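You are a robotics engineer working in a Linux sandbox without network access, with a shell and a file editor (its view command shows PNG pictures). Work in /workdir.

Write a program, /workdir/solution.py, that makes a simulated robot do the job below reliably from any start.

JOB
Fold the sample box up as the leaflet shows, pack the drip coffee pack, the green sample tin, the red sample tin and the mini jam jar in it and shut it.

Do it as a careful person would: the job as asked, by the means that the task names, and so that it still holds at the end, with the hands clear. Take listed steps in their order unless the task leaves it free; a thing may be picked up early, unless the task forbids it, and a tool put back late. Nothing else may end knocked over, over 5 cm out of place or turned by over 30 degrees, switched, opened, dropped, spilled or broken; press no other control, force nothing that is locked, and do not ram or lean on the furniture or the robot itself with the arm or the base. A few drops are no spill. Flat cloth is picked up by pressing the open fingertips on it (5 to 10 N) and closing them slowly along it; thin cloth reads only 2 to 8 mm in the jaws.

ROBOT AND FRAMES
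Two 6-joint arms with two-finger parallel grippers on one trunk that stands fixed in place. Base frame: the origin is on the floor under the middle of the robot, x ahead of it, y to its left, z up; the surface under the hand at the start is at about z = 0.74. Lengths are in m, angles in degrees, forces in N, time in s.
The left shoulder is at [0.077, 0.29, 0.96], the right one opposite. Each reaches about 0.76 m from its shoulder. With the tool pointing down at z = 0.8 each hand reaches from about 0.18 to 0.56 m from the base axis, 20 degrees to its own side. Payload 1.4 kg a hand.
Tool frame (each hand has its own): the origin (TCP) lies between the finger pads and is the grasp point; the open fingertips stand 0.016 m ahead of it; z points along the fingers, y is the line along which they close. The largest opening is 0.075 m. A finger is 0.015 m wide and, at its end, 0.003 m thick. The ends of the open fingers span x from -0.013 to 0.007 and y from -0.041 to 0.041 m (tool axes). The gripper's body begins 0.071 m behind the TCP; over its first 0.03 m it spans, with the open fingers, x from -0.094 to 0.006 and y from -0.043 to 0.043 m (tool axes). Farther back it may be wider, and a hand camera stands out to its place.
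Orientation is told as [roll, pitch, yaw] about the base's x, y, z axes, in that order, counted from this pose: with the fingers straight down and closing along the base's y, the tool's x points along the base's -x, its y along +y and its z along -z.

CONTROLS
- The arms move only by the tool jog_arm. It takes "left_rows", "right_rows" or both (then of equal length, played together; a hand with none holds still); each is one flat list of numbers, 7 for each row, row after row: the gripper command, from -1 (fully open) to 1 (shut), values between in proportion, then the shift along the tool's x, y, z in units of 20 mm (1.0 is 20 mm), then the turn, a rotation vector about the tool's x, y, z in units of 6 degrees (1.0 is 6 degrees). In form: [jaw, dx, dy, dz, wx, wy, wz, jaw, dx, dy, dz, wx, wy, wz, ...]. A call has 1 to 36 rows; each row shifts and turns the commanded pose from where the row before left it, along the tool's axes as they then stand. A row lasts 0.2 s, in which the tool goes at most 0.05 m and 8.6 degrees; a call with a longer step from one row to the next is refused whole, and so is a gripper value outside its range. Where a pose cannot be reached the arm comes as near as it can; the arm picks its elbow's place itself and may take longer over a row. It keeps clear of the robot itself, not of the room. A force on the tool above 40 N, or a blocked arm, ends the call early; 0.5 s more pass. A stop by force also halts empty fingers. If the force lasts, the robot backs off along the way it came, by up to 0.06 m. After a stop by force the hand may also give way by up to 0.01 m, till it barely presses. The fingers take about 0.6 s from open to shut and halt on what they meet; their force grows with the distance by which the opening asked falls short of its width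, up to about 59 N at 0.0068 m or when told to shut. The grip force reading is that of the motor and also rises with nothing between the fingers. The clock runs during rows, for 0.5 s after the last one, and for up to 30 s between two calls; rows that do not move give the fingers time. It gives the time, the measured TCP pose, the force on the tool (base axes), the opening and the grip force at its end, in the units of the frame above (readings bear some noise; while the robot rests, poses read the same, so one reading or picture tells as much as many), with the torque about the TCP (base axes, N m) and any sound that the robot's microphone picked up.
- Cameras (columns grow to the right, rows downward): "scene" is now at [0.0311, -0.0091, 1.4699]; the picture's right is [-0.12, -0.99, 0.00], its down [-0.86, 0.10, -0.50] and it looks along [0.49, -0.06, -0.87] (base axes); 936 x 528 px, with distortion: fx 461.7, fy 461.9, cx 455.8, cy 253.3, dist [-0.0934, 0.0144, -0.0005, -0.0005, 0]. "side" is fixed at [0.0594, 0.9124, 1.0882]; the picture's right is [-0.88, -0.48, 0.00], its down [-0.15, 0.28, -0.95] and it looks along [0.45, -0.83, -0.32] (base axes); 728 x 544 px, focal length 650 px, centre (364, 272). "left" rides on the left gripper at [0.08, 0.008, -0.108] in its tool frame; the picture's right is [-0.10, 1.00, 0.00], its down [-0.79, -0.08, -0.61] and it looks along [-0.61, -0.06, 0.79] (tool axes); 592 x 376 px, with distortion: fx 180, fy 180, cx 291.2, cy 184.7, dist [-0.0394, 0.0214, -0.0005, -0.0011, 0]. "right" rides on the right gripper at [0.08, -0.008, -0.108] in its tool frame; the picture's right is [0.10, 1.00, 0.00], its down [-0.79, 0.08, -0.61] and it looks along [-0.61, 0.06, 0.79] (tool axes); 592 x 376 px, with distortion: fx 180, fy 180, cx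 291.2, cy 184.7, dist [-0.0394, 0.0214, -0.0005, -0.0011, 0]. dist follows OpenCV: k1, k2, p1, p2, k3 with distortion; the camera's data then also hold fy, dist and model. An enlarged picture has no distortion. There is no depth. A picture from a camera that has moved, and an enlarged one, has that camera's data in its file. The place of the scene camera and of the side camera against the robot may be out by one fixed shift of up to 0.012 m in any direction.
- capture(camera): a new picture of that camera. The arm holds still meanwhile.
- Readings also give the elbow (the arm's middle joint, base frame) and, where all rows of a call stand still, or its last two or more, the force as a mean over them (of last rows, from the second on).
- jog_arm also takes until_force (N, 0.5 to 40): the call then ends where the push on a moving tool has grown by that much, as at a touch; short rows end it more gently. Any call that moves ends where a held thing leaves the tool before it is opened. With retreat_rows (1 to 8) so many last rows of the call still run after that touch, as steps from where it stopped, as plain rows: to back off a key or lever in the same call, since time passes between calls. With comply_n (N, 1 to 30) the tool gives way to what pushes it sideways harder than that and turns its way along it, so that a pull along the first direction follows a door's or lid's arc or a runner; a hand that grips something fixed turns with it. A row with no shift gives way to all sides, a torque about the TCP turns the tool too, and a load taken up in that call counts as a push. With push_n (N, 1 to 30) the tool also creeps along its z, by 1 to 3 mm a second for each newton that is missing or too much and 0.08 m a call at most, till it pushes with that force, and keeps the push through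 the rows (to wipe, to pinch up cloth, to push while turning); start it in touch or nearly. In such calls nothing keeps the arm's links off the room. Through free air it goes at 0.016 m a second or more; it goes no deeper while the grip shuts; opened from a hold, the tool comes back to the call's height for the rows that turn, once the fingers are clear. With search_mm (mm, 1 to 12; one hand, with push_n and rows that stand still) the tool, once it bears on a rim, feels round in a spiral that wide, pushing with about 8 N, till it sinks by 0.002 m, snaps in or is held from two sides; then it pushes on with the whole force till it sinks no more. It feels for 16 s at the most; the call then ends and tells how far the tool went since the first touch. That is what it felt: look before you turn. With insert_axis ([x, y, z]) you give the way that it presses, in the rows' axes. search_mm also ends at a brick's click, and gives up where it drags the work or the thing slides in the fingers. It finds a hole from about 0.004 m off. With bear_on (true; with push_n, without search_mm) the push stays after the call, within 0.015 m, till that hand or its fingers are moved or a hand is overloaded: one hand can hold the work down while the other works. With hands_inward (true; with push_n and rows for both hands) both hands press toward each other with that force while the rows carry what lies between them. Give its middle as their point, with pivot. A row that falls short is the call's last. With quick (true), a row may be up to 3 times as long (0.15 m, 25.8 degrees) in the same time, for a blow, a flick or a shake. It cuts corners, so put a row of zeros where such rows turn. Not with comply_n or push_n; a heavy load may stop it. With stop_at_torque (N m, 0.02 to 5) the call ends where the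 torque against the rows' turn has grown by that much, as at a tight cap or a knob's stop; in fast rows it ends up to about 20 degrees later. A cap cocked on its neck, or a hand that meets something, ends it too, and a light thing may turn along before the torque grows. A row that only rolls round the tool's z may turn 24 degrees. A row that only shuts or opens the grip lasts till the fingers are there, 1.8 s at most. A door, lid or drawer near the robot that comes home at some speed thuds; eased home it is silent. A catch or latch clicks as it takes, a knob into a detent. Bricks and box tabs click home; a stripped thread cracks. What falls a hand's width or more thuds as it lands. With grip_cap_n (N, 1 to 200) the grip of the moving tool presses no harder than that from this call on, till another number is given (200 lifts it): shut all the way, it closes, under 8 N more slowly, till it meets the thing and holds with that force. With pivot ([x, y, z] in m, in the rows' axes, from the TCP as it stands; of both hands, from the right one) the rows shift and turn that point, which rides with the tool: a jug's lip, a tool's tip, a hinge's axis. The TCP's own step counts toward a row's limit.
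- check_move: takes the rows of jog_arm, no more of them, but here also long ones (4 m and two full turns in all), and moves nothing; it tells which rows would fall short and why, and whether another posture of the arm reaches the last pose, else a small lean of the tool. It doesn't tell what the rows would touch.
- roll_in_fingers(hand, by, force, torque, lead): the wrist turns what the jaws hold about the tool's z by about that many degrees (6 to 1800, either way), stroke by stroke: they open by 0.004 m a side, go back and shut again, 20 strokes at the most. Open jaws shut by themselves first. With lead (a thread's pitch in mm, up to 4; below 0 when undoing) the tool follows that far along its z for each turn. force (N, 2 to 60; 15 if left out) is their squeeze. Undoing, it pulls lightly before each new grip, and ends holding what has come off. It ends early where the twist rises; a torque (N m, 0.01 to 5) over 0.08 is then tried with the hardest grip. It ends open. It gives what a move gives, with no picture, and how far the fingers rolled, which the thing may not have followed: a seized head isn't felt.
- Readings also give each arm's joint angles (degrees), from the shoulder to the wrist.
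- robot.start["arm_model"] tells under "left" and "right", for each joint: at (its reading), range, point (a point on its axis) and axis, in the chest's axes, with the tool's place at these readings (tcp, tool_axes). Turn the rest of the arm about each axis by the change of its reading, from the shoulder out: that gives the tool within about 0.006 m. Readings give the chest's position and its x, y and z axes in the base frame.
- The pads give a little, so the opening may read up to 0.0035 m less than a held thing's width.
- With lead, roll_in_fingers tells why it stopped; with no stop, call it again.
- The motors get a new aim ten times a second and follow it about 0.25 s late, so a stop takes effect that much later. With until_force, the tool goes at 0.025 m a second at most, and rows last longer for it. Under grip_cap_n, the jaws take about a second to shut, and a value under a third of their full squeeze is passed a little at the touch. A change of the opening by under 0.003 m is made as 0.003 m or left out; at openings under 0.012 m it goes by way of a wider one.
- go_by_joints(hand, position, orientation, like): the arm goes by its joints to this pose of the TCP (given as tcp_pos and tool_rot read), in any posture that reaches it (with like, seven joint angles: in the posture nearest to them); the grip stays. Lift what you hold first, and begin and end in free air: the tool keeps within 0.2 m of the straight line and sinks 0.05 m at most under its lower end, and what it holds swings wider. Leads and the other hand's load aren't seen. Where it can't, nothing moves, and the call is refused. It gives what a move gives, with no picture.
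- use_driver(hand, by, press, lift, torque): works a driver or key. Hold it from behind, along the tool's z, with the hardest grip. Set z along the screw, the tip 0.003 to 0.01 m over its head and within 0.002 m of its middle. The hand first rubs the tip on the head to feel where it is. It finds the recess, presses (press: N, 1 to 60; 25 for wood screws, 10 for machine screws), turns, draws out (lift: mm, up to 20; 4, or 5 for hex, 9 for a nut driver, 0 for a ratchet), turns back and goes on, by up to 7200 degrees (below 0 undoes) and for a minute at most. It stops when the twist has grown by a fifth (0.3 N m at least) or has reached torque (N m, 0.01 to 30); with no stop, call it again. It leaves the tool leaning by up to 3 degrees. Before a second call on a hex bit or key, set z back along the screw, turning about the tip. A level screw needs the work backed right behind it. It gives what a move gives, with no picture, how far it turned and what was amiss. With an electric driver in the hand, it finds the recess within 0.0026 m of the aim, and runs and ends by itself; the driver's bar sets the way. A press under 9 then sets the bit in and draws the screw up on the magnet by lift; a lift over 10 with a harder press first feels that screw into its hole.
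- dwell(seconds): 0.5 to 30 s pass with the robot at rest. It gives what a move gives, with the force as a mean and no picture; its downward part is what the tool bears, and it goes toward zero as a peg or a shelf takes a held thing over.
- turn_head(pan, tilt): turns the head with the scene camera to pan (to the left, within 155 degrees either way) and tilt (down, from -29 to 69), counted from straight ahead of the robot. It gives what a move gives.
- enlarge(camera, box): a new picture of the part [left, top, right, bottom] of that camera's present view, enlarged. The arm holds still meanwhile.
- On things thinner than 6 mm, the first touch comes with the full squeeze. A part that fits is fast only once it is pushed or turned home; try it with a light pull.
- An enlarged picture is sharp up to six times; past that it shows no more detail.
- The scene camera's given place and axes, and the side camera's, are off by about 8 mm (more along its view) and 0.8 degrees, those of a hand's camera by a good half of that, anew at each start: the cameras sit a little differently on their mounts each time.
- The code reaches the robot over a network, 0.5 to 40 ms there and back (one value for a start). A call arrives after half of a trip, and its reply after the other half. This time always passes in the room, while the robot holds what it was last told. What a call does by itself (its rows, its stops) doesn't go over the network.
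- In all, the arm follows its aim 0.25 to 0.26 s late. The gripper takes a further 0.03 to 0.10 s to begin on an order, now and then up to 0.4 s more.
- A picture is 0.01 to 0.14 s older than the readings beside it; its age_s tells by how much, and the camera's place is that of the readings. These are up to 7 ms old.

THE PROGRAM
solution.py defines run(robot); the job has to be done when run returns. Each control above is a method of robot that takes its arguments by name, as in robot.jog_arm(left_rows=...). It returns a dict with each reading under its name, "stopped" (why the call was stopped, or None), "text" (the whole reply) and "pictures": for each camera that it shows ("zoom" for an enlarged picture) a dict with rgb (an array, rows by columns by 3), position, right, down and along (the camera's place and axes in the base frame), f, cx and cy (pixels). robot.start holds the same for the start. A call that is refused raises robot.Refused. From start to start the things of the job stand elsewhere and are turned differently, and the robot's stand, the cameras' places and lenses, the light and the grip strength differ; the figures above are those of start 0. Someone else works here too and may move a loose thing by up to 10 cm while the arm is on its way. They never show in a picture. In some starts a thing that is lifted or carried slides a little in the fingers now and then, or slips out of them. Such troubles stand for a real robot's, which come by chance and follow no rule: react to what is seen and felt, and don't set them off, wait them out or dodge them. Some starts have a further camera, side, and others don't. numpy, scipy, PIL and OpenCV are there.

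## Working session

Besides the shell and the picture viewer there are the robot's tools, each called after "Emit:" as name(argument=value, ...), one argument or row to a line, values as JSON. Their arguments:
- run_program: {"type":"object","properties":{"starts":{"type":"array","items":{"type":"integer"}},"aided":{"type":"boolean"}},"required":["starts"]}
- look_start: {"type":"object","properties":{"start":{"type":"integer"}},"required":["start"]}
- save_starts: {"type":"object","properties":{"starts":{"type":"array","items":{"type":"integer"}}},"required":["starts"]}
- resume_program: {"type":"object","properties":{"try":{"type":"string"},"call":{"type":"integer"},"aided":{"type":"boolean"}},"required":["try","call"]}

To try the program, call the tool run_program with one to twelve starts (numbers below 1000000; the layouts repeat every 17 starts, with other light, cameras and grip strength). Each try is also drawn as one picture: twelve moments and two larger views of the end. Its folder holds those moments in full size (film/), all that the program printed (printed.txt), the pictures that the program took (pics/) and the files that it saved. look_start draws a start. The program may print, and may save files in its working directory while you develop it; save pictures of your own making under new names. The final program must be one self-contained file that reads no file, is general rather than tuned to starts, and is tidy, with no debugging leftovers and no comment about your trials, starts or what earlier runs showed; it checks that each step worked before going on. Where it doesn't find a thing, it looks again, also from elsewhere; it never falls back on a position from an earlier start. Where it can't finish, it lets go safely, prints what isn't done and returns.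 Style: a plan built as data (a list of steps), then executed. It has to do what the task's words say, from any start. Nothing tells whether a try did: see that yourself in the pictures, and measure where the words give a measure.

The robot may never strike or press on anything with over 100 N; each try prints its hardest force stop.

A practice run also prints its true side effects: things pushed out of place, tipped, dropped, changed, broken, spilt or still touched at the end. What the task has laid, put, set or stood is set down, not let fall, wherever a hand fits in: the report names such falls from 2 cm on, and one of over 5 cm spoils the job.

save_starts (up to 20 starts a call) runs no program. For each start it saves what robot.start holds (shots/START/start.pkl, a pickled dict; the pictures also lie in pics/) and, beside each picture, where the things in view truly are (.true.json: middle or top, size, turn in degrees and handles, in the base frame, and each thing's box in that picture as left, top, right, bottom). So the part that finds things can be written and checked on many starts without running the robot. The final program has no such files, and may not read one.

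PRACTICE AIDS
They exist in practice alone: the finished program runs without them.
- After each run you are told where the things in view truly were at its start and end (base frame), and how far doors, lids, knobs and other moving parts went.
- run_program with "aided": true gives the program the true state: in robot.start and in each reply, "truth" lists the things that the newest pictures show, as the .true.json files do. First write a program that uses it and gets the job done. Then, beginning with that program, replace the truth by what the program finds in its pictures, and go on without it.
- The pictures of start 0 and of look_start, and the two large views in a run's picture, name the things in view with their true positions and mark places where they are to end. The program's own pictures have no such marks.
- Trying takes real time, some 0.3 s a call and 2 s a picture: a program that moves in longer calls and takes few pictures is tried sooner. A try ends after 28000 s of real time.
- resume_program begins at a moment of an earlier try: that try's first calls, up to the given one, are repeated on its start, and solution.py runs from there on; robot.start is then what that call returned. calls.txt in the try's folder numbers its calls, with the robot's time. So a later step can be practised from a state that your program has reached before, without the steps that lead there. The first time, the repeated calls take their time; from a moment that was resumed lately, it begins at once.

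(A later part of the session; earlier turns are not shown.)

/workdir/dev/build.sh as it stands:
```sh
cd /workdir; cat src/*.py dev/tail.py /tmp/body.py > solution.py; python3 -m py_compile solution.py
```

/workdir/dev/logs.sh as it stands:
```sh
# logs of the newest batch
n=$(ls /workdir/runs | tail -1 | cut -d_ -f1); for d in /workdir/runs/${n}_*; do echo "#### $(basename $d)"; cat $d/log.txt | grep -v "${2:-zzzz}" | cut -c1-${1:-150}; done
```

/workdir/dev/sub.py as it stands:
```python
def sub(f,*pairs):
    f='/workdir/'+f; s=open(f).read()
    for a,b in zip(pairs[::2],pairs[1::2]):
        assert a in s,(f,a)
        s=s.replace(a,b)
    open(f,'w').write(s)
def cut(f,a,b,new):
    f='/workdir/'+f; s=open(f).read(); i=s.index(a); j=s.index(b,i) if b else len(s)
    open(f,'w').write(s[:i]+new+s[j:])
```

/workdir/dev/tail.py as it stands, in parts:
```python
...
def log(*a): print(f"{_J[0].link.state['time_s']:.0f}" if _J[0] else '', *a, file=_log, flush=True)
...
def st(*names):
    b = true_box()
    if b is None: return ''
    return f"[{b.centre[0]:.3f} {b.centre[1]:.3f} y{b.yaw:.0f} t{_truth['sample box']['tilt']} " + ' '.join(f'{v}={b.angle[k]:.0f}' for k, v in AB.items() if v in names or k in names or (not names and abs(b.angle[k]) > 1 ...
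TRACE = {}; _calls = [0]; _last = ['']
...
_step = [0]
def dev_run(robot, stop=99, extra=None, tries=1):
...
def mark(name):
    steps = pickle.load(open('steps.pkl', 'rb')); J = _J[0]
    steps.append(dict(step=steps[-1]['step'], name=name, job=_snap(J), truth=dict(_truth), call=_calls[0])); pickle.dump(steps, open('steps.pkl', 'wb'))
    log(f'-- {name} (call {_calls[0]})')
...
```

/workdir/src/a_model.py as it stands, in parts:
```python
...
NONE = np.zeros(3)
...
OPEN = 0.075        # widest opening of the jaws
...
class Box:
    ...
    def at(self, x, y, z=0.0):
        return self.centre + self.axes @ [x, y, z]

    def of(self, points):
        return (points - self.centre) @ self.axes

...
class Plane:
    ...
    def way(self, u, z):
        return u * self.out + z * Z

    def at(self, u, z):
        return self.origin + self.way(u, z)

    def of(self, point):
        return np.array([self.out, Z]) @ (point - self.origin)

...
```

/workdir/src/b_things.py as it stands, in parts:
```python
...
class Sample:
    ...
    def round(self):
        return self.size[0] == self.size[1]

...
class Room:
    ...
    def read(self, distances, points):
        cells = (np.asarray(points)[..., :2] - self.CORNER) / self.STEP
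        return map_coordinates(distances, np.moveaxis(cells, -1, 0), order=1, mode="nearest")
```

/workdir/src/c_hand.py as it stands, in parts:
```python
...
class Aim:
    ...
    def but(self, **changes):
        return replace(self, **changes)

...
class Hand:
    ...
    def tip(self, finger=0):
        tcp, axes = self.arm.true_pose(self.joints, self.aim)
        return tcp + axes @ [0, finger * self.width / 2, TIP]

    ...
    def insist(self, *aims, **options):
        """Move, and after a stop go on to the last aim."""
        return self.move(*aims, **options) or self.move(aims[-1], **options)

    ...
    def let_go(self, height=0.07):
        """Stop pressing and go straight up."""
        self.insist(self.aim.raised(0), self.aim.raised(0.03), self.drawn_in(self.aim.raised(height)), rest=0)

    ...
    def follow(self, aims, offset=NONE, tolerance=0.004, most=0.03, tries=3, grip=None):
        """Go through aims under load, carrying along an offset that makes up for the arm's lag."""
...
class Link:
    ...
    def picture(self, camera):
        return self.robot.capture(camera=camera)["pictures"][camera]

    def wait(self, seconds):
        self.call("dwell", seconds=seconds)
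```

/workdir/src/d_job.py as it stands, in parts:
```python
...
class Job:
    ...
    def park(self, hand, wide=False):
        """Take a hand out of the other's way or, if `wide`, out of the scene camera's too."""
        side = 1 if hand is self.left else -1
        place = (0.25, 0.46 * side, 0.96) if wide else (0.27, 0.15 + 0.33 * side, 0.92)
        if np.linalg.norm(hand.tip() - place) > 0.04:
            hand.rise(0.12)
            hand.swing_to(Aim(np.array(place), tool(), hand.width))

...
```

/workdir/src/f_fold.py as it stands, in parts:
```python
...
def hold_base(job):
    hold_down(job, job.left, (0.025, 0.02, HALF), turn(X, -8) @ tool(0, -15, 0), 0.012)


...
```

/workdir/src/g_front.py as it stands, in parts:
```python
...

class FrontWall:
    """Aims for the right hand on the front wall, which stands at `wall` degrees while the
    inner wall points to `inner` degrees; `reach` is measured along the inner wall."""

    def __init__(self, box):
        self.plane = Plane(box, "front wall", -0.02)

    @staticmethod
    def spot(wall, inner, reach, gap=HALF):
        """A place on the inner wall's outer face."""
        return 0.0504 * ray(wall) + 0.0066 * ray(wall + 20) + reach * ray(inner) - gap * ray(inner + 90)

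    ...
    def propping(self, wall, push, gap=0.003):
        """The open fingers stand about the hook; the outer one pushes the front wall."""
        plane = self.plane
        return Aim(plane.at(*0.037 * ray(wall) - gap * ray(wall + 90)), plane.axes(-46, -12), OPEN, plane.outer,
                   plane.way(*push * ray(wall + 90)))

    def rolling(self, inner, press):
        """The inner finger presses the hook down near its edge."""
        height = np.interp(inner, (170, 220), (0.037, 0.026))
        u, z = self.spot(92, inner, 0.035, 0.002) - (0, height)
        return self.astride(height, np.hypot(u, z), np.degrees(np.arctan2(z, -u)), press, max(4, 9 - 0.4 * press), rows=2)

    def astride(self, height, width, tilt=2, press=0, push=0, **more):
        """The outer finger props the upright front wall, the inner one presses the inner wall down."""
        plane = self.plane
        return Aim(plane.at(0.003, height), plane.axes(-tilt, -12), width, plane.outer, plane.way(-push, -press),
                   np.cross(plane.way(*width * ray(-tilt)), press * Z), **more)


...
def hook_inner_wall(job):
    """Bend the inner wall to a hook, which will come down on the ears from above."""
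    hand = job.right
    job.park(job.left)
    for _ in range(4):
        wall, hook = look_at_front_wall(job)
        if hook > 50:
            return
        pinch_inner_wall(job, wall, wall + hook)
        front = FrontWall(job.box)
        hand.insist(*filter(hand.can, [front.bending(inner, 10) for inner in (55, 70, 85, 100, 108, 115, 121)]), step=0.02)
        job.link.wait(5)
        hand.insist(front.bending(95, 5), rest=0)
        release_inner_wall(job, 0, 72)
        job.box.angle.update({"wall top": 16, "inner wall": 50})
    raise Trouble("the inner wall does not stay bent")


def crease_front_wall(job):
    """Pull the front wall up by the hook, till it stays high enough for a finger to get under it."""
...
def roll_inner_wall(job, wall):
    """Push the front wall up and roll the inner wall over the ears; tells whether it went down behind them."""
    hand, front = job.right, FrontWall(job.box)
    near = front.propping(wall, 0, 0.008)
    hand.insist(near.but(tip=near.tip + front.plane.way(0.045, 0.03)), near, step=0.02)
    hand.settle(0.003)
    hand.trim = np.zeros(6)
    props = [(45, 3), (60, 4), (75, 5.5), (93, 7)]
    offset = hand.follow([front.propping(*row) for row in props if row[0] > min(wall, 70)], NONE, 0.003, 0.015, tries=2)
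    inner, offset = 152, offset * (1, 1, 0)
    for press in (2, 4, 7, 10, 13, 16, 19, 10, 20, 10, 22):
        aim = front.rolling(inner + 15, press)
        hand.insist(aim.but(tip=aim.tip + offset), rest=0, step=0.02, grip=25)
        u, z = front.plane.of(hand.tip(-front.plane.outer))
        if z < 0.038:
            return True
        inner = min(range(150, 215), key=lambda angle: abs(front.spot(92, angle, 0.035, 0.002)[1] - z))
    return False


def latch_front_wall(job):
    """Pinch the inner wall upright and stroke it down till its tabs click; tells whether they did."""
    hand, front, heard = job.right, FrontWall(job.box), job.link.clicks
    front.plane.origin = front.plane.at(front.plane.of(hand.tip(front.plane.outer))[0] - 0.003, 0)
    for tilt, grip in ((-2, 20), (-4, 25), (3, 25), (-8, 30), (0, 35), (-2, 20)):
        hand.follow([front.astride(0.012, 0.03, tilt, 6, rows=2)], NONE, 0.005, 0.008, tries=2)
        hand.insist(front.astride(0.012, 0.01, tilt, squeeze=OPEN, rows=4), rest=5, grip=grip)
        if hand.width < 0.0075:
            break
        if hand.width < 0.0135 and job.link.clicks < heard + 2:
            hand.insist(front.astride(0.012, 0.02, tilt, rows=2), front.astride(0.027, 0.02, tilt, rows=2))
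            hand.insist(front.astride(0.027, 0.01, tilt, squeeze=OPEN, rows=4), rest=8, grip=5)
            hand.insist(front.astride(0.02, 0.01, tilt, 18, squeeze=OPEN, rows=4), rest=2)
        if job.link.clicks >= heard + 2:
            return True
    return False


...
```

```bash
cd /workdir; for r in 122 123; do echo "## $r"; grep -h " r \(roll\|extra\)" runs/${r}_start*/log.txt | sed 's/LFe=/e/;s/ RFe=/,/' | awk '{ $2=""; print }' | cut -c1-110 | head -n 19; done; sed -n 110,135p src/a_model.py
```

```text
## 122
468  roll_i [-66 62] [-118 8] w75 g0 [ 1 14] 0 L=78 R=77 e75,74 F=18 T=17 I=58
469  roll_i [-64 60] [-116 6] w75 g0 [ 1 14] 0 L=78 R=77 e75,74 F=18 T=17 I=58
470  roll_i [-53 78] [-104 23] w75 g0 [ 1 14] 0 L=78 R=77 e75,74 F=40 T=17 I=58
471  roll_i [-53 79] [-104 24] w75 g0 [ 1 14] 0 L=78 R=77 e75,74 F=41 T=17 I=58
472  roll_i [-50 84] [-101 28] w75 g0 [ 1 14] 0 L=77 R=76 e75,75 F=47 T=17 I=58
472  roll_i [-43 87] [-95 33] w75 g0 [ 1 14] 0 L=75 R=74 e79,78 F=59 T=17 I=58
473  roll_i [-40 89] [-92 35] w75 g0 [ 1 14] 0 L=74 R=73 e81,80 F=65 T=17 I=58
474  roll_i [-30 92] [-82 38] w75 g0 [ 1 14] 0 L=74 R=73 e87,89 F=82 T=16 I=57
475  roll_i [-42 84] [-78 42] w56 g0 [ 0 15] 0 L=74 R=73 e92,93 F=87 T=14 I=54
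476  roll_i [-48 75] [-76 42] w44 g0 [ 0 15] 0 L=74 R=73 e95,97 F=90 T=13 I=52
478  roll_i [-50 66] [-75 44] w33 g3 [ 0 15] 0 L=76 R=75 e100,102 F=92 T=14 I=59
479  roll_i [-52 65] [-77 43] w33 g2 [ 0 15] 0 L=76 R=75 e99,101 F=92 T=14 I=60
480  roll_i [-52 63] [-74 48] w27 g4 [ 0 15] 0 L=76 R=76 e101,104 F=93 T=15 I=63
481  roll_i [-52 62] [-74 47] w27 g3 [ 0 15] 0 L=77 R=76 e102,104 F=93 T=16 I=64
482  roll_i [-52 61] [-73 50] w23 g14 [ 0 15] 0 L=77 R=77 e101,103 F=93 T=12 I=72
482  roll_i [-53 61] [-73 50] w23 g11 [ 0 15] 0 L=78 R=77 e101,103 F=92 T=11 I=73
484  roll_i [-52 59] [-72 51] w22 g12 [ 0 15] 0 L=78 R=78 e101,104 F=92 T=12 I=77
485  roll_i [-52 59] [-72 51] w22 g13 [ 0 15] 0 L=78 R=78 e101,104 F=92 T=12 I=77
486  roll_i [-52 58] [-71 52] w20 g15 [ 0 15] 0 L=79 R=79 e102,104 F=93 T=14 I=77
## 123
467  roll_i [-66 62] [-118 8] w75 g0 [ 1 14] 0 L=78 R=77 e75,74 F=18 T=17 I=58
468  roll_i [-64 60] [-116 6] w75 g0 [ 1 14] 0 L=78 R=77 e75,74 F=18 T=17 I=58
469  roll_i [-53 79] [-104 24] w75 g0 [ 1 14] 0 L=78 R=77 e75,74 F=41 T=17 I=58
470  roll_i [-53 79] [-104 24] w75 g0 [ 1 14] 0 L=78 R=77 e75,74 F=41 T=17 I=58
471  roll_i [-50 83] [-101 28] w75 g0 [ 1 14] 0 L=77 R=77 e75,74 F=46 T=17 I=58
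472  roll_i [-44 86] [-96 32] w75 g1 [ 1 14] 0 L=75 R=74 e78,78 F=58 T=17 I=58
472  roll_i [-40 88] [-92 34] w75 g0 [ 1 14] 0 L=74 R=73 e81,80 F=65 T=17 I=58
473  roll_i [-30 92] [-83 38] w75 g0 [ 1 14] 0 L=74 R=72 e86,87 F=81 T=17 I=57
474  roll_i [-43 73] [-85 33] w58 g7 [ 1 15] 0 L=74 R=73 e83,83 F=71 T=15 I=71
475  roll_i [-46 71] [-87 33] w56 g8 [ 1 16] 0 L=74 R=73 e82,82 F=68 T=15 I=76
476  roll_i [-42 70] [-83 32] w56 g7 [ 1 18] 0 L=74 R=73 e82,82 F=68 T=15 I=76
477  roll_i [-39 69] [-82 33] w56 g14 [ 1 18] 0 L=74 R=73 e84,85 F=70 T=14 I=78
478  roll_i [-39 69] [-81 33] w56 g13 [ 1 18] 0 L=74 R=74 e84,85 F=70 T=14 I=79
479  roll_i [-38 68] [-80 33] w55 g11 [ 1 18] 0 L=74 R=74 e84,86 F=70 T=14 I=79
480  roll_i [-37 67] [-80 33] w55 g10 [ 1 18] 0 L=75 R=74 e85,86 F=70 T=14 I=80
481  roll_i [-38 65] [-81 31] w54 g14 [ 1 18] 0 L=75 R=75 e85,86 F=70 T=14 I=82
483  roll_i [-38 65] [-81 33] w53 g20 [ 1 18] 0 L=76 R=76 e86,88 F=71 T=9 I=88
485  roll_i [-38 62] [-81 31] w53 g15 [ 1 18] 0 L=77 R=77 e84,86 F=70 T=11 I=88
486  roll_i [-38 62] [-81 33] w52 g23 [ 1 18] 0 L=78 R=78 e86,88 F=71 T=10 I=91
              "wall top": across("front wall", -129.4, -136, 84.4),
              "inner wall": across("wall top", -136, -183.3, 84.4, 81.1),
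              "back wall": across("base", 79, 129.5, 88),
              "lid": across("back wall", 129.5, 277.8, 82.6),
              "flap": across("lid", 277.8, 319.5, 77, 65.5)}
    wall = np.array([(86.5, -76), (137, -76), (137, 76), (86.5, 76)])
    ear = np.array([(90, 76), (135.1, 76), (135.1, 114.2), (125.3, 134.3), (90, 134.3)])
    wing = np.array([(81.5, 136.3), (90.2, 138), (99, 143), (106.4, 151.9), (115.1, 165),
                     (124.2, 181.7), (124.2, 254.6), (81.5, 271)])
    for side, s in (("right", 1), ("left", -1)):
        panels[side + " wall"] = Panel("base", (86.5 * s, 0), (s, 0), wall * (s, 1))
        panels[side + " wing"] = Panel("lid", (81.5 * s, 205), (s, 0), wing * (s, 1))
        for end, e in (("back", 1), ("front", -1)):
            panels[f"{side} {end} ear"] = Panel(side + " wall", (112 * s, 76 * e), (0, e), ear * (s, e))
    return panels


PANELS = blank()
NAMES = list(PANELS)


def carried_by(name):
    """The panel and all that hang from it."""
    return [name] + [n for child, p in PANELS.items() if p.parent == name for n in carried_by(child)]
```

```bash
cd /workdir; cat > /tmp/body.py <<'E'
TRACE['close the front wall']=('L R LFe RFe F T I',[1,2])
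def run(robot):
    def extra(job):
        _step[0]='close the front wall'
        hand, front = job.right, FrontWall(job.box)
        for k in range(3):
            job.link.wait(6); job.link.picture('right'); log(st('L','R','LFe','RFe','F','T','I'))
        base=hand.aim
        for push in (2,0,-2,-4):
            aim=base.but(force=front.plane.way(-push,-22))
            hand.insist(aim, rest=4, step=0.02)
    dev_run(robot,0,extra)
E
sh dev/build.sh
```

```text
(no output)
```

Emit:
resume_program(
  try="124_start1",
  call=374,
  aided=true,
)

```text
start 1: the program ran to its end; ended at 522 s after 12 calls; force stops 0; side effects: sb box front is still touched; sb box inner is still touched; sb box right back ear is still touched; picture: runs/125_start1/film.png
truly, at the start (base frame, m): sample box middle [0.365, 0.077, 0.741], turned 9.0 degrees; drip coffee pack middle [0.269, -0.268, 0.754], turned -153.0 degrees; sample box inside top [0.365, 0.079, 0.743], turned 9.0 degrees; sample tin middle [0.543, -0.178, 0.754], turned -13.0 degrees; sample tin middle [0.379, -0.226, 0.754], turned 1.0 degrees; mini jam jar middle [0.284, -0.163, 0.757], turned 156.0 degrees; sample box left side middle [0.255, 0.06, 0.741], turned to 0.0 degrees (shut 90.0, open 0.0); sample box inner wall middle [0.389, -0.082, 0.741], turned to 0.0 degrees (shut 90.0, open 0.0); sample box left front ear middle [0.271, -0.044, 0.741], turned to -0.0 degrees (shut 90.0, open 0.0); sample box left back ear middle [0.239, 0.163, 0.741], turned to 0.0 degrees (shut 90.0, open 0.0); sample box wall top middle [0.385, -0.054, 0.741], turned to -0.0 degrees (shut 90.0, open 0.0); sample box front wall middle [0.381, -0.026, 0.741], turned to -0.0 degrees (shut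 90.0, open 0.0); sample box back wall middle [0.349, 0.18, 0.741], turned to -0.0 degrees (shut 90.0, open 0.0); sample box left lid wing middle [0.234, 0.266, 0.741], turned to 0.0 degrees (shut 90.0, open 0.0); sample box right side middle [0.475, 0.094, 0.741], turned to 0.0 degrees (shut 90.0, open 0.0); sample box lid middle [0.334, 0.278, 0.741], turned to 0.0 degrees (shut 90.0, open 0.0)
truly, at the end (base frame, m): sample box middle [0.399, 0.116, 0.742], turned 8.0 degrees; drip coffee pack middle [0.3, -0.299, 0.754], turned -180.0 degrees; sample box inside top [0.399, 0.118, 0.743], turned 8.0 degrees; sample tin middle [0.552, -0.304, 0.755], turned -13.0 degrees; sample tin middle [0.476, -0.266, 0.755], turned 2.0 degrees; mini jam jar middle [0.396, -0.307, 0.757], turned 156.0 degrees; sample box left front ear middle [0.351, 0.033, 0.768], turned to 89.3 degrees (shut 90.0, open 0.0); sample box front wall middle [0.41, 0.037, 0.767], turned to 87.2 degrees (shut 90.0, open 0.0); sample box inner wall middle [0.407, 0.056, 0.78], turned to 106.9 degrees (shut 90.0, open 0.0); sample box right back ear middle [0.448, 0.208, 0.768], turned to 72.8 degrees (shut 90.0, open 0.0); sample box wall top middle [0.41, 0.037, 0.795], turned to 31.0 degrees (shut 90.0, open 0.0); sample box back wall middle [0.384, 0.219, 0.742], turned to 0.0 degrees (shut 90.0, open 0.0); sample box left back ear middle [0.329, 0.181, 0.768], turned to 94.2 degrees (shut 90.0, open 0.0); sample box left side middle [0.312, 0.104, 0.767], turned to 86.7 degrees (shut 90.0, open 0.0); sample box right side middle [0.486, 0.128, 0.767], turned to 86.7 degrees (shut 90.0, open 0.0); sample box right front ear middle [0.468, 0.049, 0.768], turned to 89.3 degrees (shut 90.0, open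 0.0)
truly, parts that move: sample box left side turns from 90 (shut) to 0 (open) degrees: 0 at the start, 0 to 87.2 on the way, 86.7 at the end; sample box inner wall turns from 90 (shut) to 0 (open) degrees: 0 at the start, 0 to 119.7 on the way, 106.9 at the end; sample box left front ear turns from 90 (shut) to 0 (open) degrees: -0 at the start, -0 to 105.5 on the way, 89.3 at the end; sample box left back ear turns from 90 (shut) to 0 (open) degrees: 0 at the start, 0 to 94.3 on the way, 94.2 at the end; sample box wall top turns from 90 (shut) to 0 (open) degrees: -0 at the start, -0 to 41.7 on the way, 31 at the end; sample box front wall turns from 90 (shut) to 0 (open) degrees: -0 at the start, -0 to 94 on the way, 87.2 at the end; sample box back wall turns from 90 (shut) to 0 (open) degrees: -0 at the start, -0 to 0.1 on the way, 0 at the end; sample box left lid wing turns from 90 (shut) to 0 (open) degrees: 0 at the start, 0 to 0 on the way, 0 at the end
```

```bash
cd /workdir; sh dev/logs.sh 135 | sed 's/LFe=/e/;s/ RFe=/,/' | tail -n 40
```

```text
#### 125_start1
486 resumed /workdir/runs/124_start1/steps.pkl caught 0.0
486 == 13 close the front wall (call 374, real 29) [0.400 0.147 y5 t0 L=79 R=79 e105,106 LBe=94 RBe=93 F=93 T=15 I=76]
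493 [0.400 0.147 y5 t0 L=84 R=84 e103,105 F=92 T=20 I=84]
499 [0.400 0.146 y5 t0 L=87 R=87 e90,90 F=90 T=42 I=119]
506 [0.400 0.146 y5 t0 L=87 R=87 e90,90 F=90 T=42 I=119]
508      r extra [-53  21] [-93   5] w43 g0 [ 0 15] 0 L=87 R=87 e90,90 F=90 T=41 I=119
509      r extra [-54  20] [-94   4] w43 g0 [ 0 15] 0 L=87 R=87 e90,90 F=90 T=41 I=120
511    !! stopped in row 6 (right hand): the arm was blocked (hand on something outside) extra
511      r extra [-40  32] [-78  14] w43 g1 [ 0 14] 0 L=87 R=87 e89,89 F=88 T=33 I=111
515    !! stopped in row 12 (right hand): the arm was blocked (hand on something outside) extra
515      r extra [-41  31] [-80  13] w43 g1 [ 0 11] 0 L=87 R=87 e89,89 F=88 T=33 I=110
518    !! stopped in row 12 (right hand): the arm was blocked (hand on something outside) extra
518      r extra [-57  25] [-98   9] w43 g2 [ -1 -13] 0 L=87 R=87 e89,89 F=87 T=31 I=107
522    !! stopped in row 11 (right hand): the arm was blocked (hand on something outside) extra
522      r extra [-60  24] [-100    9] w43 g2 [ -1 -15] 0 L=87 R=87 e89,89 F=87 T=31 I=107
```

```bash
cd /workdir; cat > /tmp/body.py <<'E'
TRACE['close the front wall']=('L R LFe RFe F T I',[1,2])
def run(robot):
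    def extra(job):
        _step[0]='close the front wall'
        hand, front = job.right, FrontWall(job.box)
        for k in range(10):
            job.link.wait(1.5); u,z=front.plane.of(hand.tip(-front.plane.outer)); log(round(z*1000), st('L','R','LFe','RFe','F','T','I'))
            if z<0.04: break
        hand.follow([front.astride(0.022, 0.03, 10, 5, 2)], NONE, 0.005, 0.008, tries=2)
        job.left.let_go(); job.park(job.left); mark('latch')
        front.plane.origin = front.plane.at(front.plane.of(hand.tip(front.plane.outer))[0] - 0.003, 0)
        for grip, press in ((10,20),(14,27),(18,33)):
            hand.follow([front.astride(0.036, 0.022, 0, 1, rows=2)], NONE, 0.004, 0.008, tries=2)
            hand.insist(front.astride(0.036, 0.01, 0, squeeze=OPEN, rows=4), rest=6, grip=grip)
            hand.insist(front.astride(0.03, 0.01, 0, press, squeeze=OPEN, rows=5), rest=2)
            job.link.wait(4)
            log('force', job.link.state['right_wrist_force'], hand.tip()[2], st('T','I'))
            if job.link.clicks>1: break
    dev_run(robot,0,extra)
E
sh dev/build.sh
```

```text
(no output)
```

Emit:
resume_program(
  try="124_start1",
  call=374,
  aided=true,
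)

```text
start 1: the program ran to its end; ended at 538 s after 25 calls; force stops 0; side effects: sb box front is still touched; sb box inner is still touched; picture: runs/126_start1/film.png
truly, at the start (base frame, m): sample box middle [0.365, 0.077, 0.741], turned 9.0 degrees; drip coffee pack middle [0.269, -0.268, 0.754], turned -153.0 degrees; sample box inside top [0.365, 0.079, 0.743], turned 9.0 degrees; sample tin middle [0.543, -0.178, 0.754], turned -13.0 degrees; sample tin middle [0.379, -0.226, 0.754], turned 1.0 degrees; mini jam jar middle [0.284, -0.163, 0.757], turned 156.0 degrees; sample box left side middle [0.255, 0.06, 0.741], turned to 0.0 degrees (shut 90.0, open 0.0); sample box inner wall middle [0.389, -0.082, 0.741], turned to 0.0 degrees (shut 90.0, open 0.0); sample box left front ear middle [0.271, -0.044, 0.741], turned to -0.0 degrees (shut 90.0, open 0.0); sample box left back ear middle [0.239, 0.163, 0.741], turned to 0.0 degrees (shut 90.0, open 0.0); sample box wall top middle [0.385, -0.054, 0.741], turned to -0.0 degrees (shut 90.0, open 0.0); sample box front wall middle [0.381, -0.026, 0.741], turned to -0.0 degrees (shut 90.0, open 0.0); sample box back wall middle [0.349, 0.18, 0.741], turned to -0.0 degrees (shut 90.0, open 0.0); sample box left lid wing middle [0.234, 0.266, 0.741], turned to 0.0 degrees (shut 90.0, open 0.0); sample box right side middle [0.475, 0.094, 0.741], turned to 0.0 degrees (shut 90.0, open 0.0); sample box lid middle [0.334, 0.278, 0.741], turned to 0.0 degrees (shut 90.0, open 0.0)
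truly, at the end (base frame, m): sample box middle [0.396, 0.128, 0.741], turned 7.0 degrees; drip coffee pack middle [0.3, -0.299, 0.754], turned -180.0 degrees; sample box inside top [0.396, 0.129, 0.743], turned 7.0 degrees; sample tin middle [0.552, -0.304, 0.755], turned -13.0 degrees; sample tin middle [0.476, -0.266, 0.755], turned 2.0 degrees; mini jam jar middle [0.396, -0.307, 0.757], turned 156.0 degrees; sample box left front ear middle [0.347, 0.046, 0.768], turned to 90.0 degrees (shut 90.0, open 0.0); sample box front wall middle [0.405, 0.049, 0.767], turned to 90.5 degrees (shut 90.0, open 0.0); sample box inner wall middle [0.404, 0.056, 0.77], turned to 118.7 degrees (shut 90.0, open 0.0); sample box wall top middle [0.405, 0.053, 0.793], turned to 60.8 degrees (shut 90.0, open 0.0); sample box right front ear middle [0.463, 0.059, 0.768], turned to 90.0 degrees (shut 90.0, open 0.0); sample box left side middle [0.309, 0.118, 0.767], turned to 87.9 degrees (shut 90.0, open 0.0); sample box right side middle [0.483, 0.138, 0.767], turned to 87.9 degrees (shut 90.0, open 0.0); sample box left back ear middle [0.328, 0.194, 0.767], turned to 94.0 degrees (shut 90.0, open 0.0); sample box right back ear middle [0.446, 0.208, 0.767], turned to 93.1 degrees (shut 90.0, open 0.0); sample box back wall middle [0.384, 0.231, 0.742], turned to 0.0 degrees (shut 90.0, open 0.0)
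truly, parts that move: sample box left side turns from 90 (shut) to 0 (open) degrees: 0 at the start, 0 to 88 on the way, 87.9 at the end; sample box inner wall turns from 90 (shut) to 0 (open) degrees: 0 at the start, 0 to 123.7 on the way, 118.7 at the end; sample box left front ear turns from 90 (shut) to 0 (open) degrees: -0 at the start, -0 to 105.2 on the way, 90 at the end; sample box left back ear turns from 90 (shut) to 0 (open) degrees: 0 at the start, 0 to 94.3 on the way, 94 at the end; sample box wall top turns from 90 (shut) to 0 (open) degrees: -0 at the start, -0 to 61.3 on the way, 60.8 at the end; sample box front wall turns from 90 (shut) to 0 (open) degrees: -0 at the start, -0 to 92.9 on the way, 90.5 at the end; sample box back wall turns from 90 (shut) to 0 (open) degrees: -0 at the start, -1.6 to 3.2 on the way, 0 at the end; sample box left lid wing turns from 90 (shut) to 0 (open) degrees: 0 at the start, 0 to 0 on the way, 0 at the end
```

```bash
cd /workdir; sh dev/logs.sh 135 | sed 's/LFe=/e/;s/ RFe=/,/' | tail -n +4
```

```text
488 57 [0.400 0.147 y5 t0 L=80 R=80 e105,106 F=93 T=17 I=77]
490 54 [0.400 0.147 y5 t0 L=81 R=82 e102,103 F=92 T=4 I=96]
492 53 [0.400 0.147 y5 t0 L=83 R=84 e104,105 F=92 T=20 I=83]
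494 50 [0.400 0.147 y5 t0 L=84 R=85 e102,104 F=91 T=21 I=87]
496 22 [0.400 0.146 y5 t0 L=87 R=87 e90,90 F=90 T=42 I=119]
498      r extra [-47  16] [-76  10] w29 g1 [ 0 15] 0 L=87 R=87 e90,90 F=90 T=35 I=120
499      r extra [-49  19] [-78  14] w29 g1 [ 0 15] 0 L=87 R=87 e90,90 F=89 T=34 I=119
503 -- latch (call 384)
504    !! stopped in row 2 (right hand): the held thing left the tool extra
504      r extra [-62  34] [-83  34] w21 g4 [8 7] 6 L=87 R=87 e90,90 F=90 T=38 I=124
505      r extra [-61  34] [-82  34] w21 g3 [8 7] 6 L=87 R=87 e90,90 F=90 T=39 I=123
508      r extra [-71  33] [-85  33] w14 g6 [4 5] 3 L=88 R=88 e90,90 F=90 T=48 I=122
510      r extra [-81   8] [-93   8] w12 g7 [-3 -2] 0 L=88 R=88 e90,90 F=90 T=56 I=121
515 force [1.2, 2.4, 13.4] 0.7494709609496375 [0.397 0.129 y7 t0 T=56 I=120]
516      r extra [-67  27] [-89  27] w22 g2 [5 1] 3 L=87 R=87 e90,90 F=90 T=48 I=116
517      r extra [-58  41] [-80  41] w22 g2 [11 11] 5 L=87 R=87 e90,90 F=90 T=48 I=116
520      r extra [-75  30] [-84  31] w9 g10 [4 8] 1 L=88 R=88 e90,90 F=90 T=59 I=121
522      r extra [-84   8] [-94   8] w10 g13 [-5 -3] 0 L=88 R=88 e90,90 F=90 T=60 I=119
526 force [-1.2, 0.3, 19.9] 0.749090932739578 [0.395 0.128 y7 t0 T=61 I=118]
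528      r extra [-67  24] [-89  24] w22 g2 [5 1] 3 L=87 R=87 e90,90 F=90 T=51 I=114
529      r extra [-57  41] [-79  41] w22 g2 [11 12] 5 L=87 R=87 e90,90 F=90 T=51 I=114
531      r extra [-74  31] [-83  31] w9 g22 [5 9] 1 L=88 R=88 e90,90 F=90 T=59 I=121
533      r extra [-85   7] [-95   8] w9 g26 [-4 -3] 0 L=88 R=88 e90,90 F=90 T=60 I=119
538 force [-1.6, -0.4, 26.2] 0.7488701438725418 [0.396 0.128 y7 t0 T=61 I=119]
```

```bash
cd /workdir; for r in 119_start1 119_start12 119_start7 105_start3 102_start3 101_start3; do echo "## $r"; grep -h "== 1[12] " runs/$r/log.txt | grep -o "F=.*" | tr '\n' ' '; echo; grep -m1 -B4 -A1 "click" runs/$r/log.txt | sed 's/LFe=/e/;s/ RFe=/,/' | cut -c1-120; done; sed -n 1,46p src/z_plan.py | grep -n "wall top"
```

```text
## 119_start1

507   fit [1.9 1.1] -0 err [  0.3 -12.9] 0.1 T=33/42 I=11/4 (0.1s)
510   fit [-0.7  0.2] -0 err [ -0.4 -12.8] 0.0 T=32/42 I=11/4 (0.1s)
516   fit [-0.3 -0.2] -0 err [ -0.8 -13. ] -0.1 F=55/53 T=38/42 I=11/4 (0.7s)
569    !! stopped in row 2 (right hand): force 40 N latch_front_wall
580    !! heard: click, click latch_front_wall
586 == 13 set the box for packing (call 465, real 711) [0.403 0.136 y7 t0 L=89 R=89 e90,90 LBe=94 RBe=93 F=90 T=80 I=100
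## 119_start12

369   fit [-1.4  0.1] -0 err [-3.5 -6.1] 0.4  (0.1s)
376   fit [ 1.3 -3. ] -0 err [-2.2 -2.1] 0.2 F=0/0 T=16/14 (0.7s)
395   fit [-2. -0.] 0 err [-4.2 -2.1] 0.3 F=34/33 T=19/16 (0.7s)
419    !! stopped in row 2 (right hand): the arm was blocked (hand on something outside) roll_inner_wall
446    !! heard: click, click latch_front_wall
452 == 13 set the box for packing (call 349, real 536) [0.406 0.141 y-3 t0 L=89 R=89 e90,90 LBe=92 RBe=93 F=90 T=80 I=99
## 119_start7

563   fit [-2.4  3. ] 0 err [-0.8  4.7] -0.0 T=30/41 I=12/4 (0.1s)
569   fit [-1.3 -1.9] -0 err [-2.1  2.8] -0.2 F=56/55 T=37/41 I=12/4 (0.7s)
600    !! stopped in row 1 (right hand): the held thing left the tool latch_front_wall
621    !! stopped in row 2 (right hand): force 40 N latch_front_wall
631    !! heard: click, click latch_front_wall
636 == 13 set the box for packing (call 503, real 760) [0.405 0.141 y-2 t0 L=89 R=89 e90,90 LBe=94 RBe=96 F=90 T=80 I=99
## 105_start3

518    !! row 3 (row 3: the arm would meet the other arm release_base
518      releas [18 49] [ 6 52] w12 g0 [  4 -22] 0 L=90 R=90 e90,90 F=88 T=96 I=54
519      releas [18 49] [ 7 52] w12 g0 [  4 -22] 0 L=90 R=90 e90,90 F=88 T=96 I=54
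525      close_ [-58  78] [-102   78] w44 g49 [-4 -7] 14 L=78 R=75 e77,74 F=48 T=26 I=75
528 FAILED Trouble("the front wall's tabs do not click home") [('close_front_wall', 1616)] [0.397 0.156 y0 t0 L=78 R=75 
## 102_start3

720      roll_i [-46  51] [-85  41] w40 g2 [ 3 -4] 0 L=89 R=92 e89,114 F=85 T=91 I=11
721      roll_i [-46  52] [-85  41] w40 g1 [ 3 -4] 0 L=89 R=92 e89,114 F=85 T=91 I=11
723      releas [42 73] [32 78] w12 g0 [ 3 -4] 0 L=89 R=92 e90,113 F=85 T=91 I=11
728      close_ [-47 128] [-86 117] w40 g0 [3 7] 0 L=78 R=75 e79,77 F=53 T=54 I=3
729 FAILED Trouble("the front wall's tabs do not click home") [('close_front_wall', 1614)] [0.411 0.172 y-1 t0 L=78 R=75
## 101_start3

763      roll_i [-36  56] [-76  44] w42 g4 [ 3 -2] 0 L=81 R=82 e102,110 F=92 T=32 I=63
765      roll_i [-46  61] [-89  29] w54 g0 [ 3 -2] 0 L=81 R=81 e88,97 F=82 T=45 I=53
767      releas [47 72] [37 77] w12 g0 [ 3 -2] 0 L=82 R=82 e88,97 F=82 T=46 I=53
771      close_ [-51 132] [-82 109] w39 g0 [ 3 18] 0 L=78 R=75 e79,77 F=54 T=36 I=36
773 FAILED Trouble("the front wall's tabs do not click home") [('close_front_wall', 1613)] [0.412 0.180 y-2 t0 L=78 R=75
17:    ("crease the wall top", partial(fold, name="wall top", goal=14, top=78, along=-0.01, lean=-11, last_roll=31, dwell=0)),
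```

```bash
cd /workdir; for r in 120 121 122; do echo "## $r"; grep -h -A7 "== 1[12] " runs/${r}_start*/log.txt | sed 's/LFe=/e/;s/ RFe=/,/' | cut -c1-130 | head -n 12; done;  for r in 119_start1 119_start2 119_start4 119_start5 119_start7 119_start12; do grep -h -m1 "== 12 " runs/$r/log.txt | grep -o "(call [0-9]*\| [FTI]=[0-9]*" | tr '\n' ' '; grep -h -m1 "== 11 " runs/$r/log.txt | grep -o "(call [0-9]*"; done; cat src/z_plan.py
```

```text
## 120
404 == 12 close the front wall (call 312, real 344) [0.402 0.132 y5 t0 L=78 R=77 e75,74 LBe=95 RBe=94 T=16 I=2]
407   fit [-2.5 -0.5] 0 err [ -2.  -14.1] -0.2 e86/75 (0.1s)
413   fit [-0.4 -0.5] -0 err [ -2.4 -11.5] -0.3 F=1/0 T=16/16 e85/75 (0.8s)
415      r crease [-170   45] [-203    7] w50 g0 [ 2 12] 0 L=78 R=77 e75,74 F=0 T=16 I=2
416      r crease [-132   42] [-165    5] w50 g1 [ 2 12] 0 L=78 R=77 e75,74 F=1 T=16 I=3
419      r crease [-148   31] [-155   22] w12 g1 [ 2 12] 0 L=78 R=77 e75,74 F=7 T=24 I=6
420      r crease [-140   46] [-142   45] w2 g18 [ 2 12] 0 L=78 R=77 e75,74 F=23 T=27 I=7
421      r crease [-126   64] [-128   63] w2 g19 [ 2 12] 0 L=78 R=77 e75,74 F=43 T=21 I=4
## 121
404 == 12 close the front wall (call 312, real 0) [0.402 0.132 y5 t0 L=78 R=77 e75,74 LBe=95 RBe=94 T=16 I=2]
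407   fit [-2.9 -0.4] 0 err [ -2.3 -14. ] -0.2 e86/75 (0.1s)
413   fit [ 0.  -0.6] -0 err [ -2.3 -11.6] -0.3 F=0/0 I=-3/2 e85/75 (1.0s)
416      r pinch_ [-173   39] [-202    7] w44 g0 [ 2 12] 0 L=78 R=77 e75,74 F=0 T=16 I=2
417      r pinch_ [-134   37] [-164    4] w44 g0 [ 2 12] 0 L=78 R=77 e75,74 F=1 T=16 I=3
421      r pinch_ [-149   26] [-151   24] w2 g29 [ 2 12] 0 L=78 R=77 e75,74 F=7 T=25 I=8
424    !! row 13 (row 13: the arm would meet the other arm crease_front_wall
424      r crease [-125   27] [-128   27] w2 g27 [ 2 12] 0 L=78 R=77 e75,74 F=-0 T=28 I=80
## 122
(call 312  T=16  I=2 (call 281
(call 463  T=15  I=3 (call 431
(call 335  T=8  I=13 (call 304
(call 320  T=14  I=3 (call 286
(call 349  T=12  I=2 (call 314
(call 282  T=14  I=3 (call 251


# --------------------------------------------------------------------------- the plan

PLAN = [
    ("find the flat box", find_blank),
    ("calibrate the left arm", partial(calibrate, side="left")),
    ("calibrate the right arm", partial(calibrate, side="right")),
    ("find the samples", find_samples),
    ("clear the work place", clear_work_place),
    ("lay the blank out", partial(move_box, pose=first_pose)),
    ("fold the right wall up", partial(fold, name="right wall", goal=72, top=138)),
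    ("set the box straight", partial(move_box, pose=folding_pose)),
    ("fold the left wall up", partial(fold, name="left wall", goal=72, top=138, lean=-15)),
    ("fold the back ears in", fold_back_ears),
    ("fold the front ears in", fold_front_ears),
    ("crease the wall top", partial(fold, name="wall top", goal=14, top=78, along=-0.01, lean=-11, last_roll=31, dwell=0)),
    ("hook the inner wall", hook_inner_wall),
    ("close the front wall", close_front_wall),
    ("set the box for packing", partial(move_box, pose=packing_pose)),
    ("check the back ears", check_back_ears),
    ("fold the flap up", partial(fold, name="flap", goal=48, top=112, lean=-10)),
    ("fold the right wing up", partial(fold, name="right wing", goal=82, top=150)),
    ("fold the left wing up", partial(fold, name="left wing", goal=82, top=150, lean=-15)),
    ("pack the coffee pack", partial(pack, name="coffee pack")),
    ("pack the green tin", partial(pack, name="green tin")),
    ("pack the red tin", partial(pack, name="red tin")),
    ("pack the jam jar", partial(pack, name="jam jar")),
    ("shut the lid", shut_lid),
]


def run(robot):
    job = Job(robot)
    for number, (name, step) in enumerate(PLAN):
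        for _ in range(3):
            try:
                step(job)
                break
            except (Trouble, robot.Refused) as trouble:
                print(f"Trouble with '{name}': {trouble}")
                job.clear_hands()
        else:
            print("Not done:", "; ".join(name for name, _ in PLAN[number:]))
            return
    print("The box is folded, packed and shut.")
```

```bash
cd /workdir; grep "^[0-9]* == 1[01] " runs/119_start1/log.txt | cut -c1-70; cat > /tmp/ed.py <<'E'
exec(open('/workdir/dev/sub.py').read())
cut('src/g_front.py','    def rolling(self','    def astride(self','''    def rolling(self, inner, press):
        """The inner finger presses the hook down."""
        height = np.interp(inner, (170, 220), (0.039, 0.028))
        u, z = self.spot(90, inner, REACH, 0.002) - (0, height)
        return self.astride(height, np.hypot(u, z), np.degrees(np.arctan2(z, -u)), press, max(3, 7 - 0.4 * press), rows=2)

''')
cut('src/g_front.py','    props = [(45','def latch_front_wall','''    props = [(45, 3), (60, 4), (75, 5.5), (90, 6.5)]
    offset = hand.follow([front.propping(*row) for row in props if row[0] > min(wall, 70)], NONE, 0.003, 0.015, tries=2)
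    offset = offset * (1, 1, 0)
    for inner, press in ((160, 2), (170, 6), (178, 11), (182, 16), (185, 20)):
        aim = front.rolling(inner, press)
        hand.insist(aim.but(tip=aim.tip + offset), rest=0, step=0.02, grip=30)
    for _ in range(25):
        job.link.wait(1.5)
        log(round(front.plane.of(hand.tip(-front.plane.outer))[1]*1000), st('L','R','LFe','RFe','F','T','I').split(' t')[-1])
        if front.plane.of(hand.tip(-front.plane.outer))[1] < 0.042:
            return True
    return False


''')
sub('src/g_front.py','(55, 70, 85, 100, 108, 115, 121)','(55, 70, 85, 100, 109)','if hook > 50','if hook > 42','class FrontWall:','REACH = 0.021\n\n\nclass FrontWall:')
E
python3 /tmp/ed.py; cat > /tmp/body.py <<'E'
TRACE['roll']=('L R LFe RFe F T I',[1,2])
def run(robot):
    def extra(job):
        hold_base(job); wall=crease_front_wall(job); log('wall',wall,st()); mark('roll'); _step[0]='roll'
        c=roll_inner_wall(job, wall); log('caught', c); mark('caught')
    dev_run(robot,13,extra)
E
sh dev/build.sh
```

```text
314 == 10 fold the front ears in (call 241, real 364) [0.402 0.137 y6 
365 == 11 crease the wall top (call 281, real 422) [0.401 0.138 y5 t0 
```

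Emit:
resume_program(
  try="126_start1",
  call=241,
  aided=true,
)

```text
start 1: the program ran to its end; ended at 533 s after 156 calls; force stops 0; side effects: sb box is still touched; sb box inner is still touched; picture: runs/127_start1/film.png
truly, at the start (base frame, m): sample box middle [0.365, 0.077, 0.741], turned 9.0 degrees; drip coffee pack middle [0.269, -0.268, 0.754], turned -153.0 degrees; sample box inside top [0.365, 0.079, 0.743], turned 9.0 degrees; sample tin middle [0.543, -0.178, 0.754], turned -13.0 degrees; sample tin middle [0.379, -0.226, 0.754], turned 1.0 degrees; mini jam jar middle [0.284, -0.163, 0.757], turned 156.0 degrees; sample box left side middle [0.255, 0.06, 0.741], turned to 0.0 degrees (shut 90.0, open 0.0); sample box inner wall middle [0.389, -0.082, 0.741], turned to 0.0 degrees (shut 90.0, open 0.0); sample box left front ear middle [0.271, -0.044, 0.741], turned to -0.0 degrees (shut 90.0, open 0.0); sample box left back ear middle [0.239, 0.163, 0.741], turned to 0.0 degrees (shut 90.0, open 0.0); sample box wall top middle [0.385, -0.054, 0.741], turned to -0.0 degrees (shut 90.0, open 0.0); sample box front wall middle [0.381, -0.026, 0.741], turned to -0.0 degrees (shut 90.0, open 0.0); sample box back wall middle [0.349, 0.18, 0.741], turned to -0.0 degrees (shut 90.0, open 0.0); sample box left lid wing middle [0.234, 0.266, 0.741], turned to 0.0 degrees (shut 90.0, open 0.0); sample box right side middle [0.475, 0.094, 0.741], turned to 0.0 degrees (shut 90.0, open 0.0); sample box lid middle [0.334, 0.278, 0.741], turned to 0.0 degrees (shut 90.0, open 0.0)
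truly, at the end (base frame, m): sample box middle [0.408, 0.143, 0.741], turned 6.0 degrees; drip coffee pack middle [0.3, -0.299, 0.754], turned -180.0 degrees; sample box inside top [0.408, 0.145, 0.743], turned 6.0 degrees; sample tin middle [0.552, -0.304, 0.755], turned -13.0 degrees; sample tin middle [0.476, -0.266, 0.755], turned 2.0 degrees; mini jam jar middle [0.396, -0.307, 0.757], turned 156.0 degrees; sample box wall top middle [0.416, 0.067, 0.795], turned to 29.0 degrees (shut 90.0, open 0.0); sample box front wall middle [0.417, 0.065, 0.767], turned to 91.2 degrees (shut 90.0, open 0.0); sample box inner wall middle [0.414, 0.092, 0.789], turned to 78.5 degrees (shut 90.0, open 0.0); sample box left front ear middle [0.356, 0.07, 0.768], turned to 108.1 degrees (shut 90.0, open 0.0); sample box right back ear middle [0.46, 0.223, 0.768], turned to 93.4 degrees (shut 90.0, open 0.0); sample box right side middle [0.496, 0.153, 0.767], turned to 87.0 degrees (shut 90.0, open 0.0); sample box back wall middle [0.397, 0.247, 0.741], turned to 0.0 degrees (shut 90.0, open 0.0); sample box left back ear middle [0.341, 0.21, 0.768], turned to 94.4 degrees (shut 90.0, open 0.0); sample box right front ear middle [0.475, 0.084, 0.768], turned to 108.8 degrees (shut 90.0, open 0.0); sample box left side middle [0.321, 0.134, 0.767], turned to 86.8 degrees (shut 90.0, open 0.0)
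truly, parts that move: sample box left side turns from 90 (shut) to 0 (open) degrees: 0 at the start, 0 to 137 on the way, 86.8 at the end; sample box inner wall turns from 90 (shut) to 0 (open) degrees: 0 at the start, 0 to 88.2 on the way, 78.5 at the end; sample box left front ear turns from 90 (shut) to 0 (open) degrees: -0 at the start, -5 to 148.9 on the way, 108.1 at the end; sample box left back ear turns from 90 (shut) to 0 (open) degrees: 0 at the start, -5 to 163.3 on the way, 94.4 at the end; sample box wall top turns from 90 (shut) to 0 (open) degrees: -0 at the start, -0.1 to 40 on the way, 29 at the end; sample box front wall turns from 90 (shut) to 0 (open) degrees: -0 at the start, -0.1 to 95.1 on the way, 91.2 at the end; sample box back wall turns from 90 (shut) to 0 (open) degrees: -0 at the start, -0.5 to 0.1 on the way, 0 at the end; sample box left lid wing turns from 90 (shut) to 0 (open) degrees: 0 at the start, 0 to 0.1 on the way, 0.1 at the end
```

```bash
cd /workdir; sh dev/logs.sh 135 | sed 's/LFe=/e/;s/ RFe=/,/' | tail -n +3 | grep -v "fit "
```

```text
314 == 10 fold the front ears in (call 241, real 251) [0.402 0.137 y6 t0 L=80 R=77 LBe=95 RBe=94]
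369 == 11 crease the wall top (call 285, real 309) [0.402 0.138 y5 t0 L=72 R=70 e87,89 LBe=95 RBe=94]
410 == 12 hook the inner wall (call 317, real 348) [0.402 0.132 y5 t0 L=72 R=70 e87,88 LBe=95 RBe=94 T=15 I=3]
437 == 13 close the front wall (call 336, real 379) [0.409 0.145 y7 t0 L=72 R=70 e86,88 LBe=94 RBe=94 T=13 I=50]
457    !! row 2 (row 2: the arm would meet the other arm crease_front_wall
468 wall 18.115562501840195 [0.409 0.142 y6 t0 L=72 R=70 e86,88 LBe=94 RBe=93 F=17 T=13 I=44]
468 -- roll (call 359)
471      r roll_i [-65  58] [-117    4] w75 g0 [ 4 11] 0 L=72 R=70 e86,88 F=17 T=13 I=44
472      r roll_i [-65  59] [-117    5] w75 g0 [ 4 11] 0 L=72 R=70 e86,88 F=17 T=13 I=44
473      r roll_i [-53  78] [-104   23] w75 g0 [ 4 11] 0 L=72 R=70 e86,88 F=42 T=13 I=44
474      r roll_i [-54  79] [-105   24] w75 g0 [ 4 11] 0 L=72 R=70 e86,88 F=43 T=13 I=44
475      r roll_i [-52  81] [-104   27] w75 g0 [ 4 11] 0 L=72 R=70 e86,88 F=46 T=13 I=44
475      r roll_i [-50  82] [-102   28] w75 g0 [ 4 12] 0 L=72 R=70 e86,88 F=49 T=13 I=44
476      r roll_i [-39  89] [-91  35] w75 g0 [ 4 12] 0 L=72 R=70 e86,88 F=72 T=13 I=44
477      r roll_i [-30  93] [-82  39] w75 g0 [ 4 12] 0 L=72 R=70 e94,95 F=88 T=13 I=44
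478      r roll_i [-50  75] [-78  38] w46 g1 [ 3 12] 0 L=72 R=72 e100,101 F=92 T=14 I=45
479      r roll_i [-54  66] [-76  42] w33 g2 [ 3 12] 0 L=74 R=73 e107,108 F=95 T=16 I=52
480      r roll_i [-53  65] [-76  41] w33 g4 [ 3 12] 0 L=74 R=74 e109,109 F=95 T=18 I=54
481      r roll_i [-52  64] [-75  40] w34 g4 [ 3 12] 0 L=75 R=75 e110,110 F=95 T=18 I=55
482      r roll_i [-51  64] [-74  42] w32 g8 [ 3 12] 0 L=75 R=75 e109,110 F=95 T=18 I=57
484 63 0 L=76 R=76 e110,110 F=94 T=18 I=60]
486 63 0 L=77 R=76 e110,111 F=94 T=18 I=63]
488 62 0 L=77 R=77 e110,111 F=94 T=18 I=65]
490 61 0 L=78 R=78 e111,111 F=94 T=18 I=67]
492 61 0 L=78 R=78 e111,111 F=94 T=19 I=68]
494 60 0 L=79 R=79 e111,111 F=94 T=19 I=70]
496 60 0 L=80 R=80 e111,111 F=93 T=20 I=70]
498 60 0 L=80 R=80 e111,112 F=93 T=21 I=70]
500 59 0 L=80 R=80 e111,112 F=93 T=21 I=70]
502 59 0 L=80 R=81 e111,112 F=93 T=22 I=71]
504 59 0 L=81 R=81 e111,112 F=93 T=22 I=71]
506 59 0 L=81 R=81 e111,112 F=93 T=23 I=71]
508 59 0 L=82 R=82 e111,112 F=93 T=23 I=72]
510 58 0 L=82 R=82 e111,112 F=92 T=24 I=72]
512 58 0 L=83 R=83 e111,111 F=92 T=24 I=73]
514 58 0 L=83 R=83 e111,111 F=92 T=25 I=73]
516 58 0 L=83 R=84 e110,111 F=92 T=25 I=73]
518 58 0 L=84 R=84 e110,111 F=92 T=26 I=74]
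520 57 0 L=84 R=84 e110,111 F=92 T=26 I=74]
522 57 0 L=85 R=85 e110,110 F=92 T=27 I=75]
524 57 0 L=85 R=85 e110,110 F=92 T=28 I=75]
526 57 0 L=86 R=86 e109,110 F=91 T=28 I=76]
529 56 0 L=86 R=86 e109,109 F=91 T=29 I=76]
531 56 0 L=86 R=87 e108,109 F=91 T=29 I=77]
533 55 0 L=87 R=87 e108,109 F=91 T=29 I=78]
533 caught False
533 -- caught (call 397)
```

```bash
cd /workdir; cat > /tmp/body.py <<'E'
TRACE['roll']=('L R LFe RFe F T I',[1,2])
def run(robot):
    def extra(job):
        _step[0]='roll'
        hand, front = job.right, FrontWall(job.box)
        for k in range(20):
            job.link.wait(1.5); u,z=front.plane.of(hand.tip(-front.plane.outer)); log(round(z*1000), st('L','R','LFe','RFe','F','T','I').split(' t')[-1])
            if z<0.042: break
        mark('caught')
        job.link.wait(2); log(st())
    dev_run(robot,0,extra)
E
sh dev/build.sh
```

```text
(no output)
```

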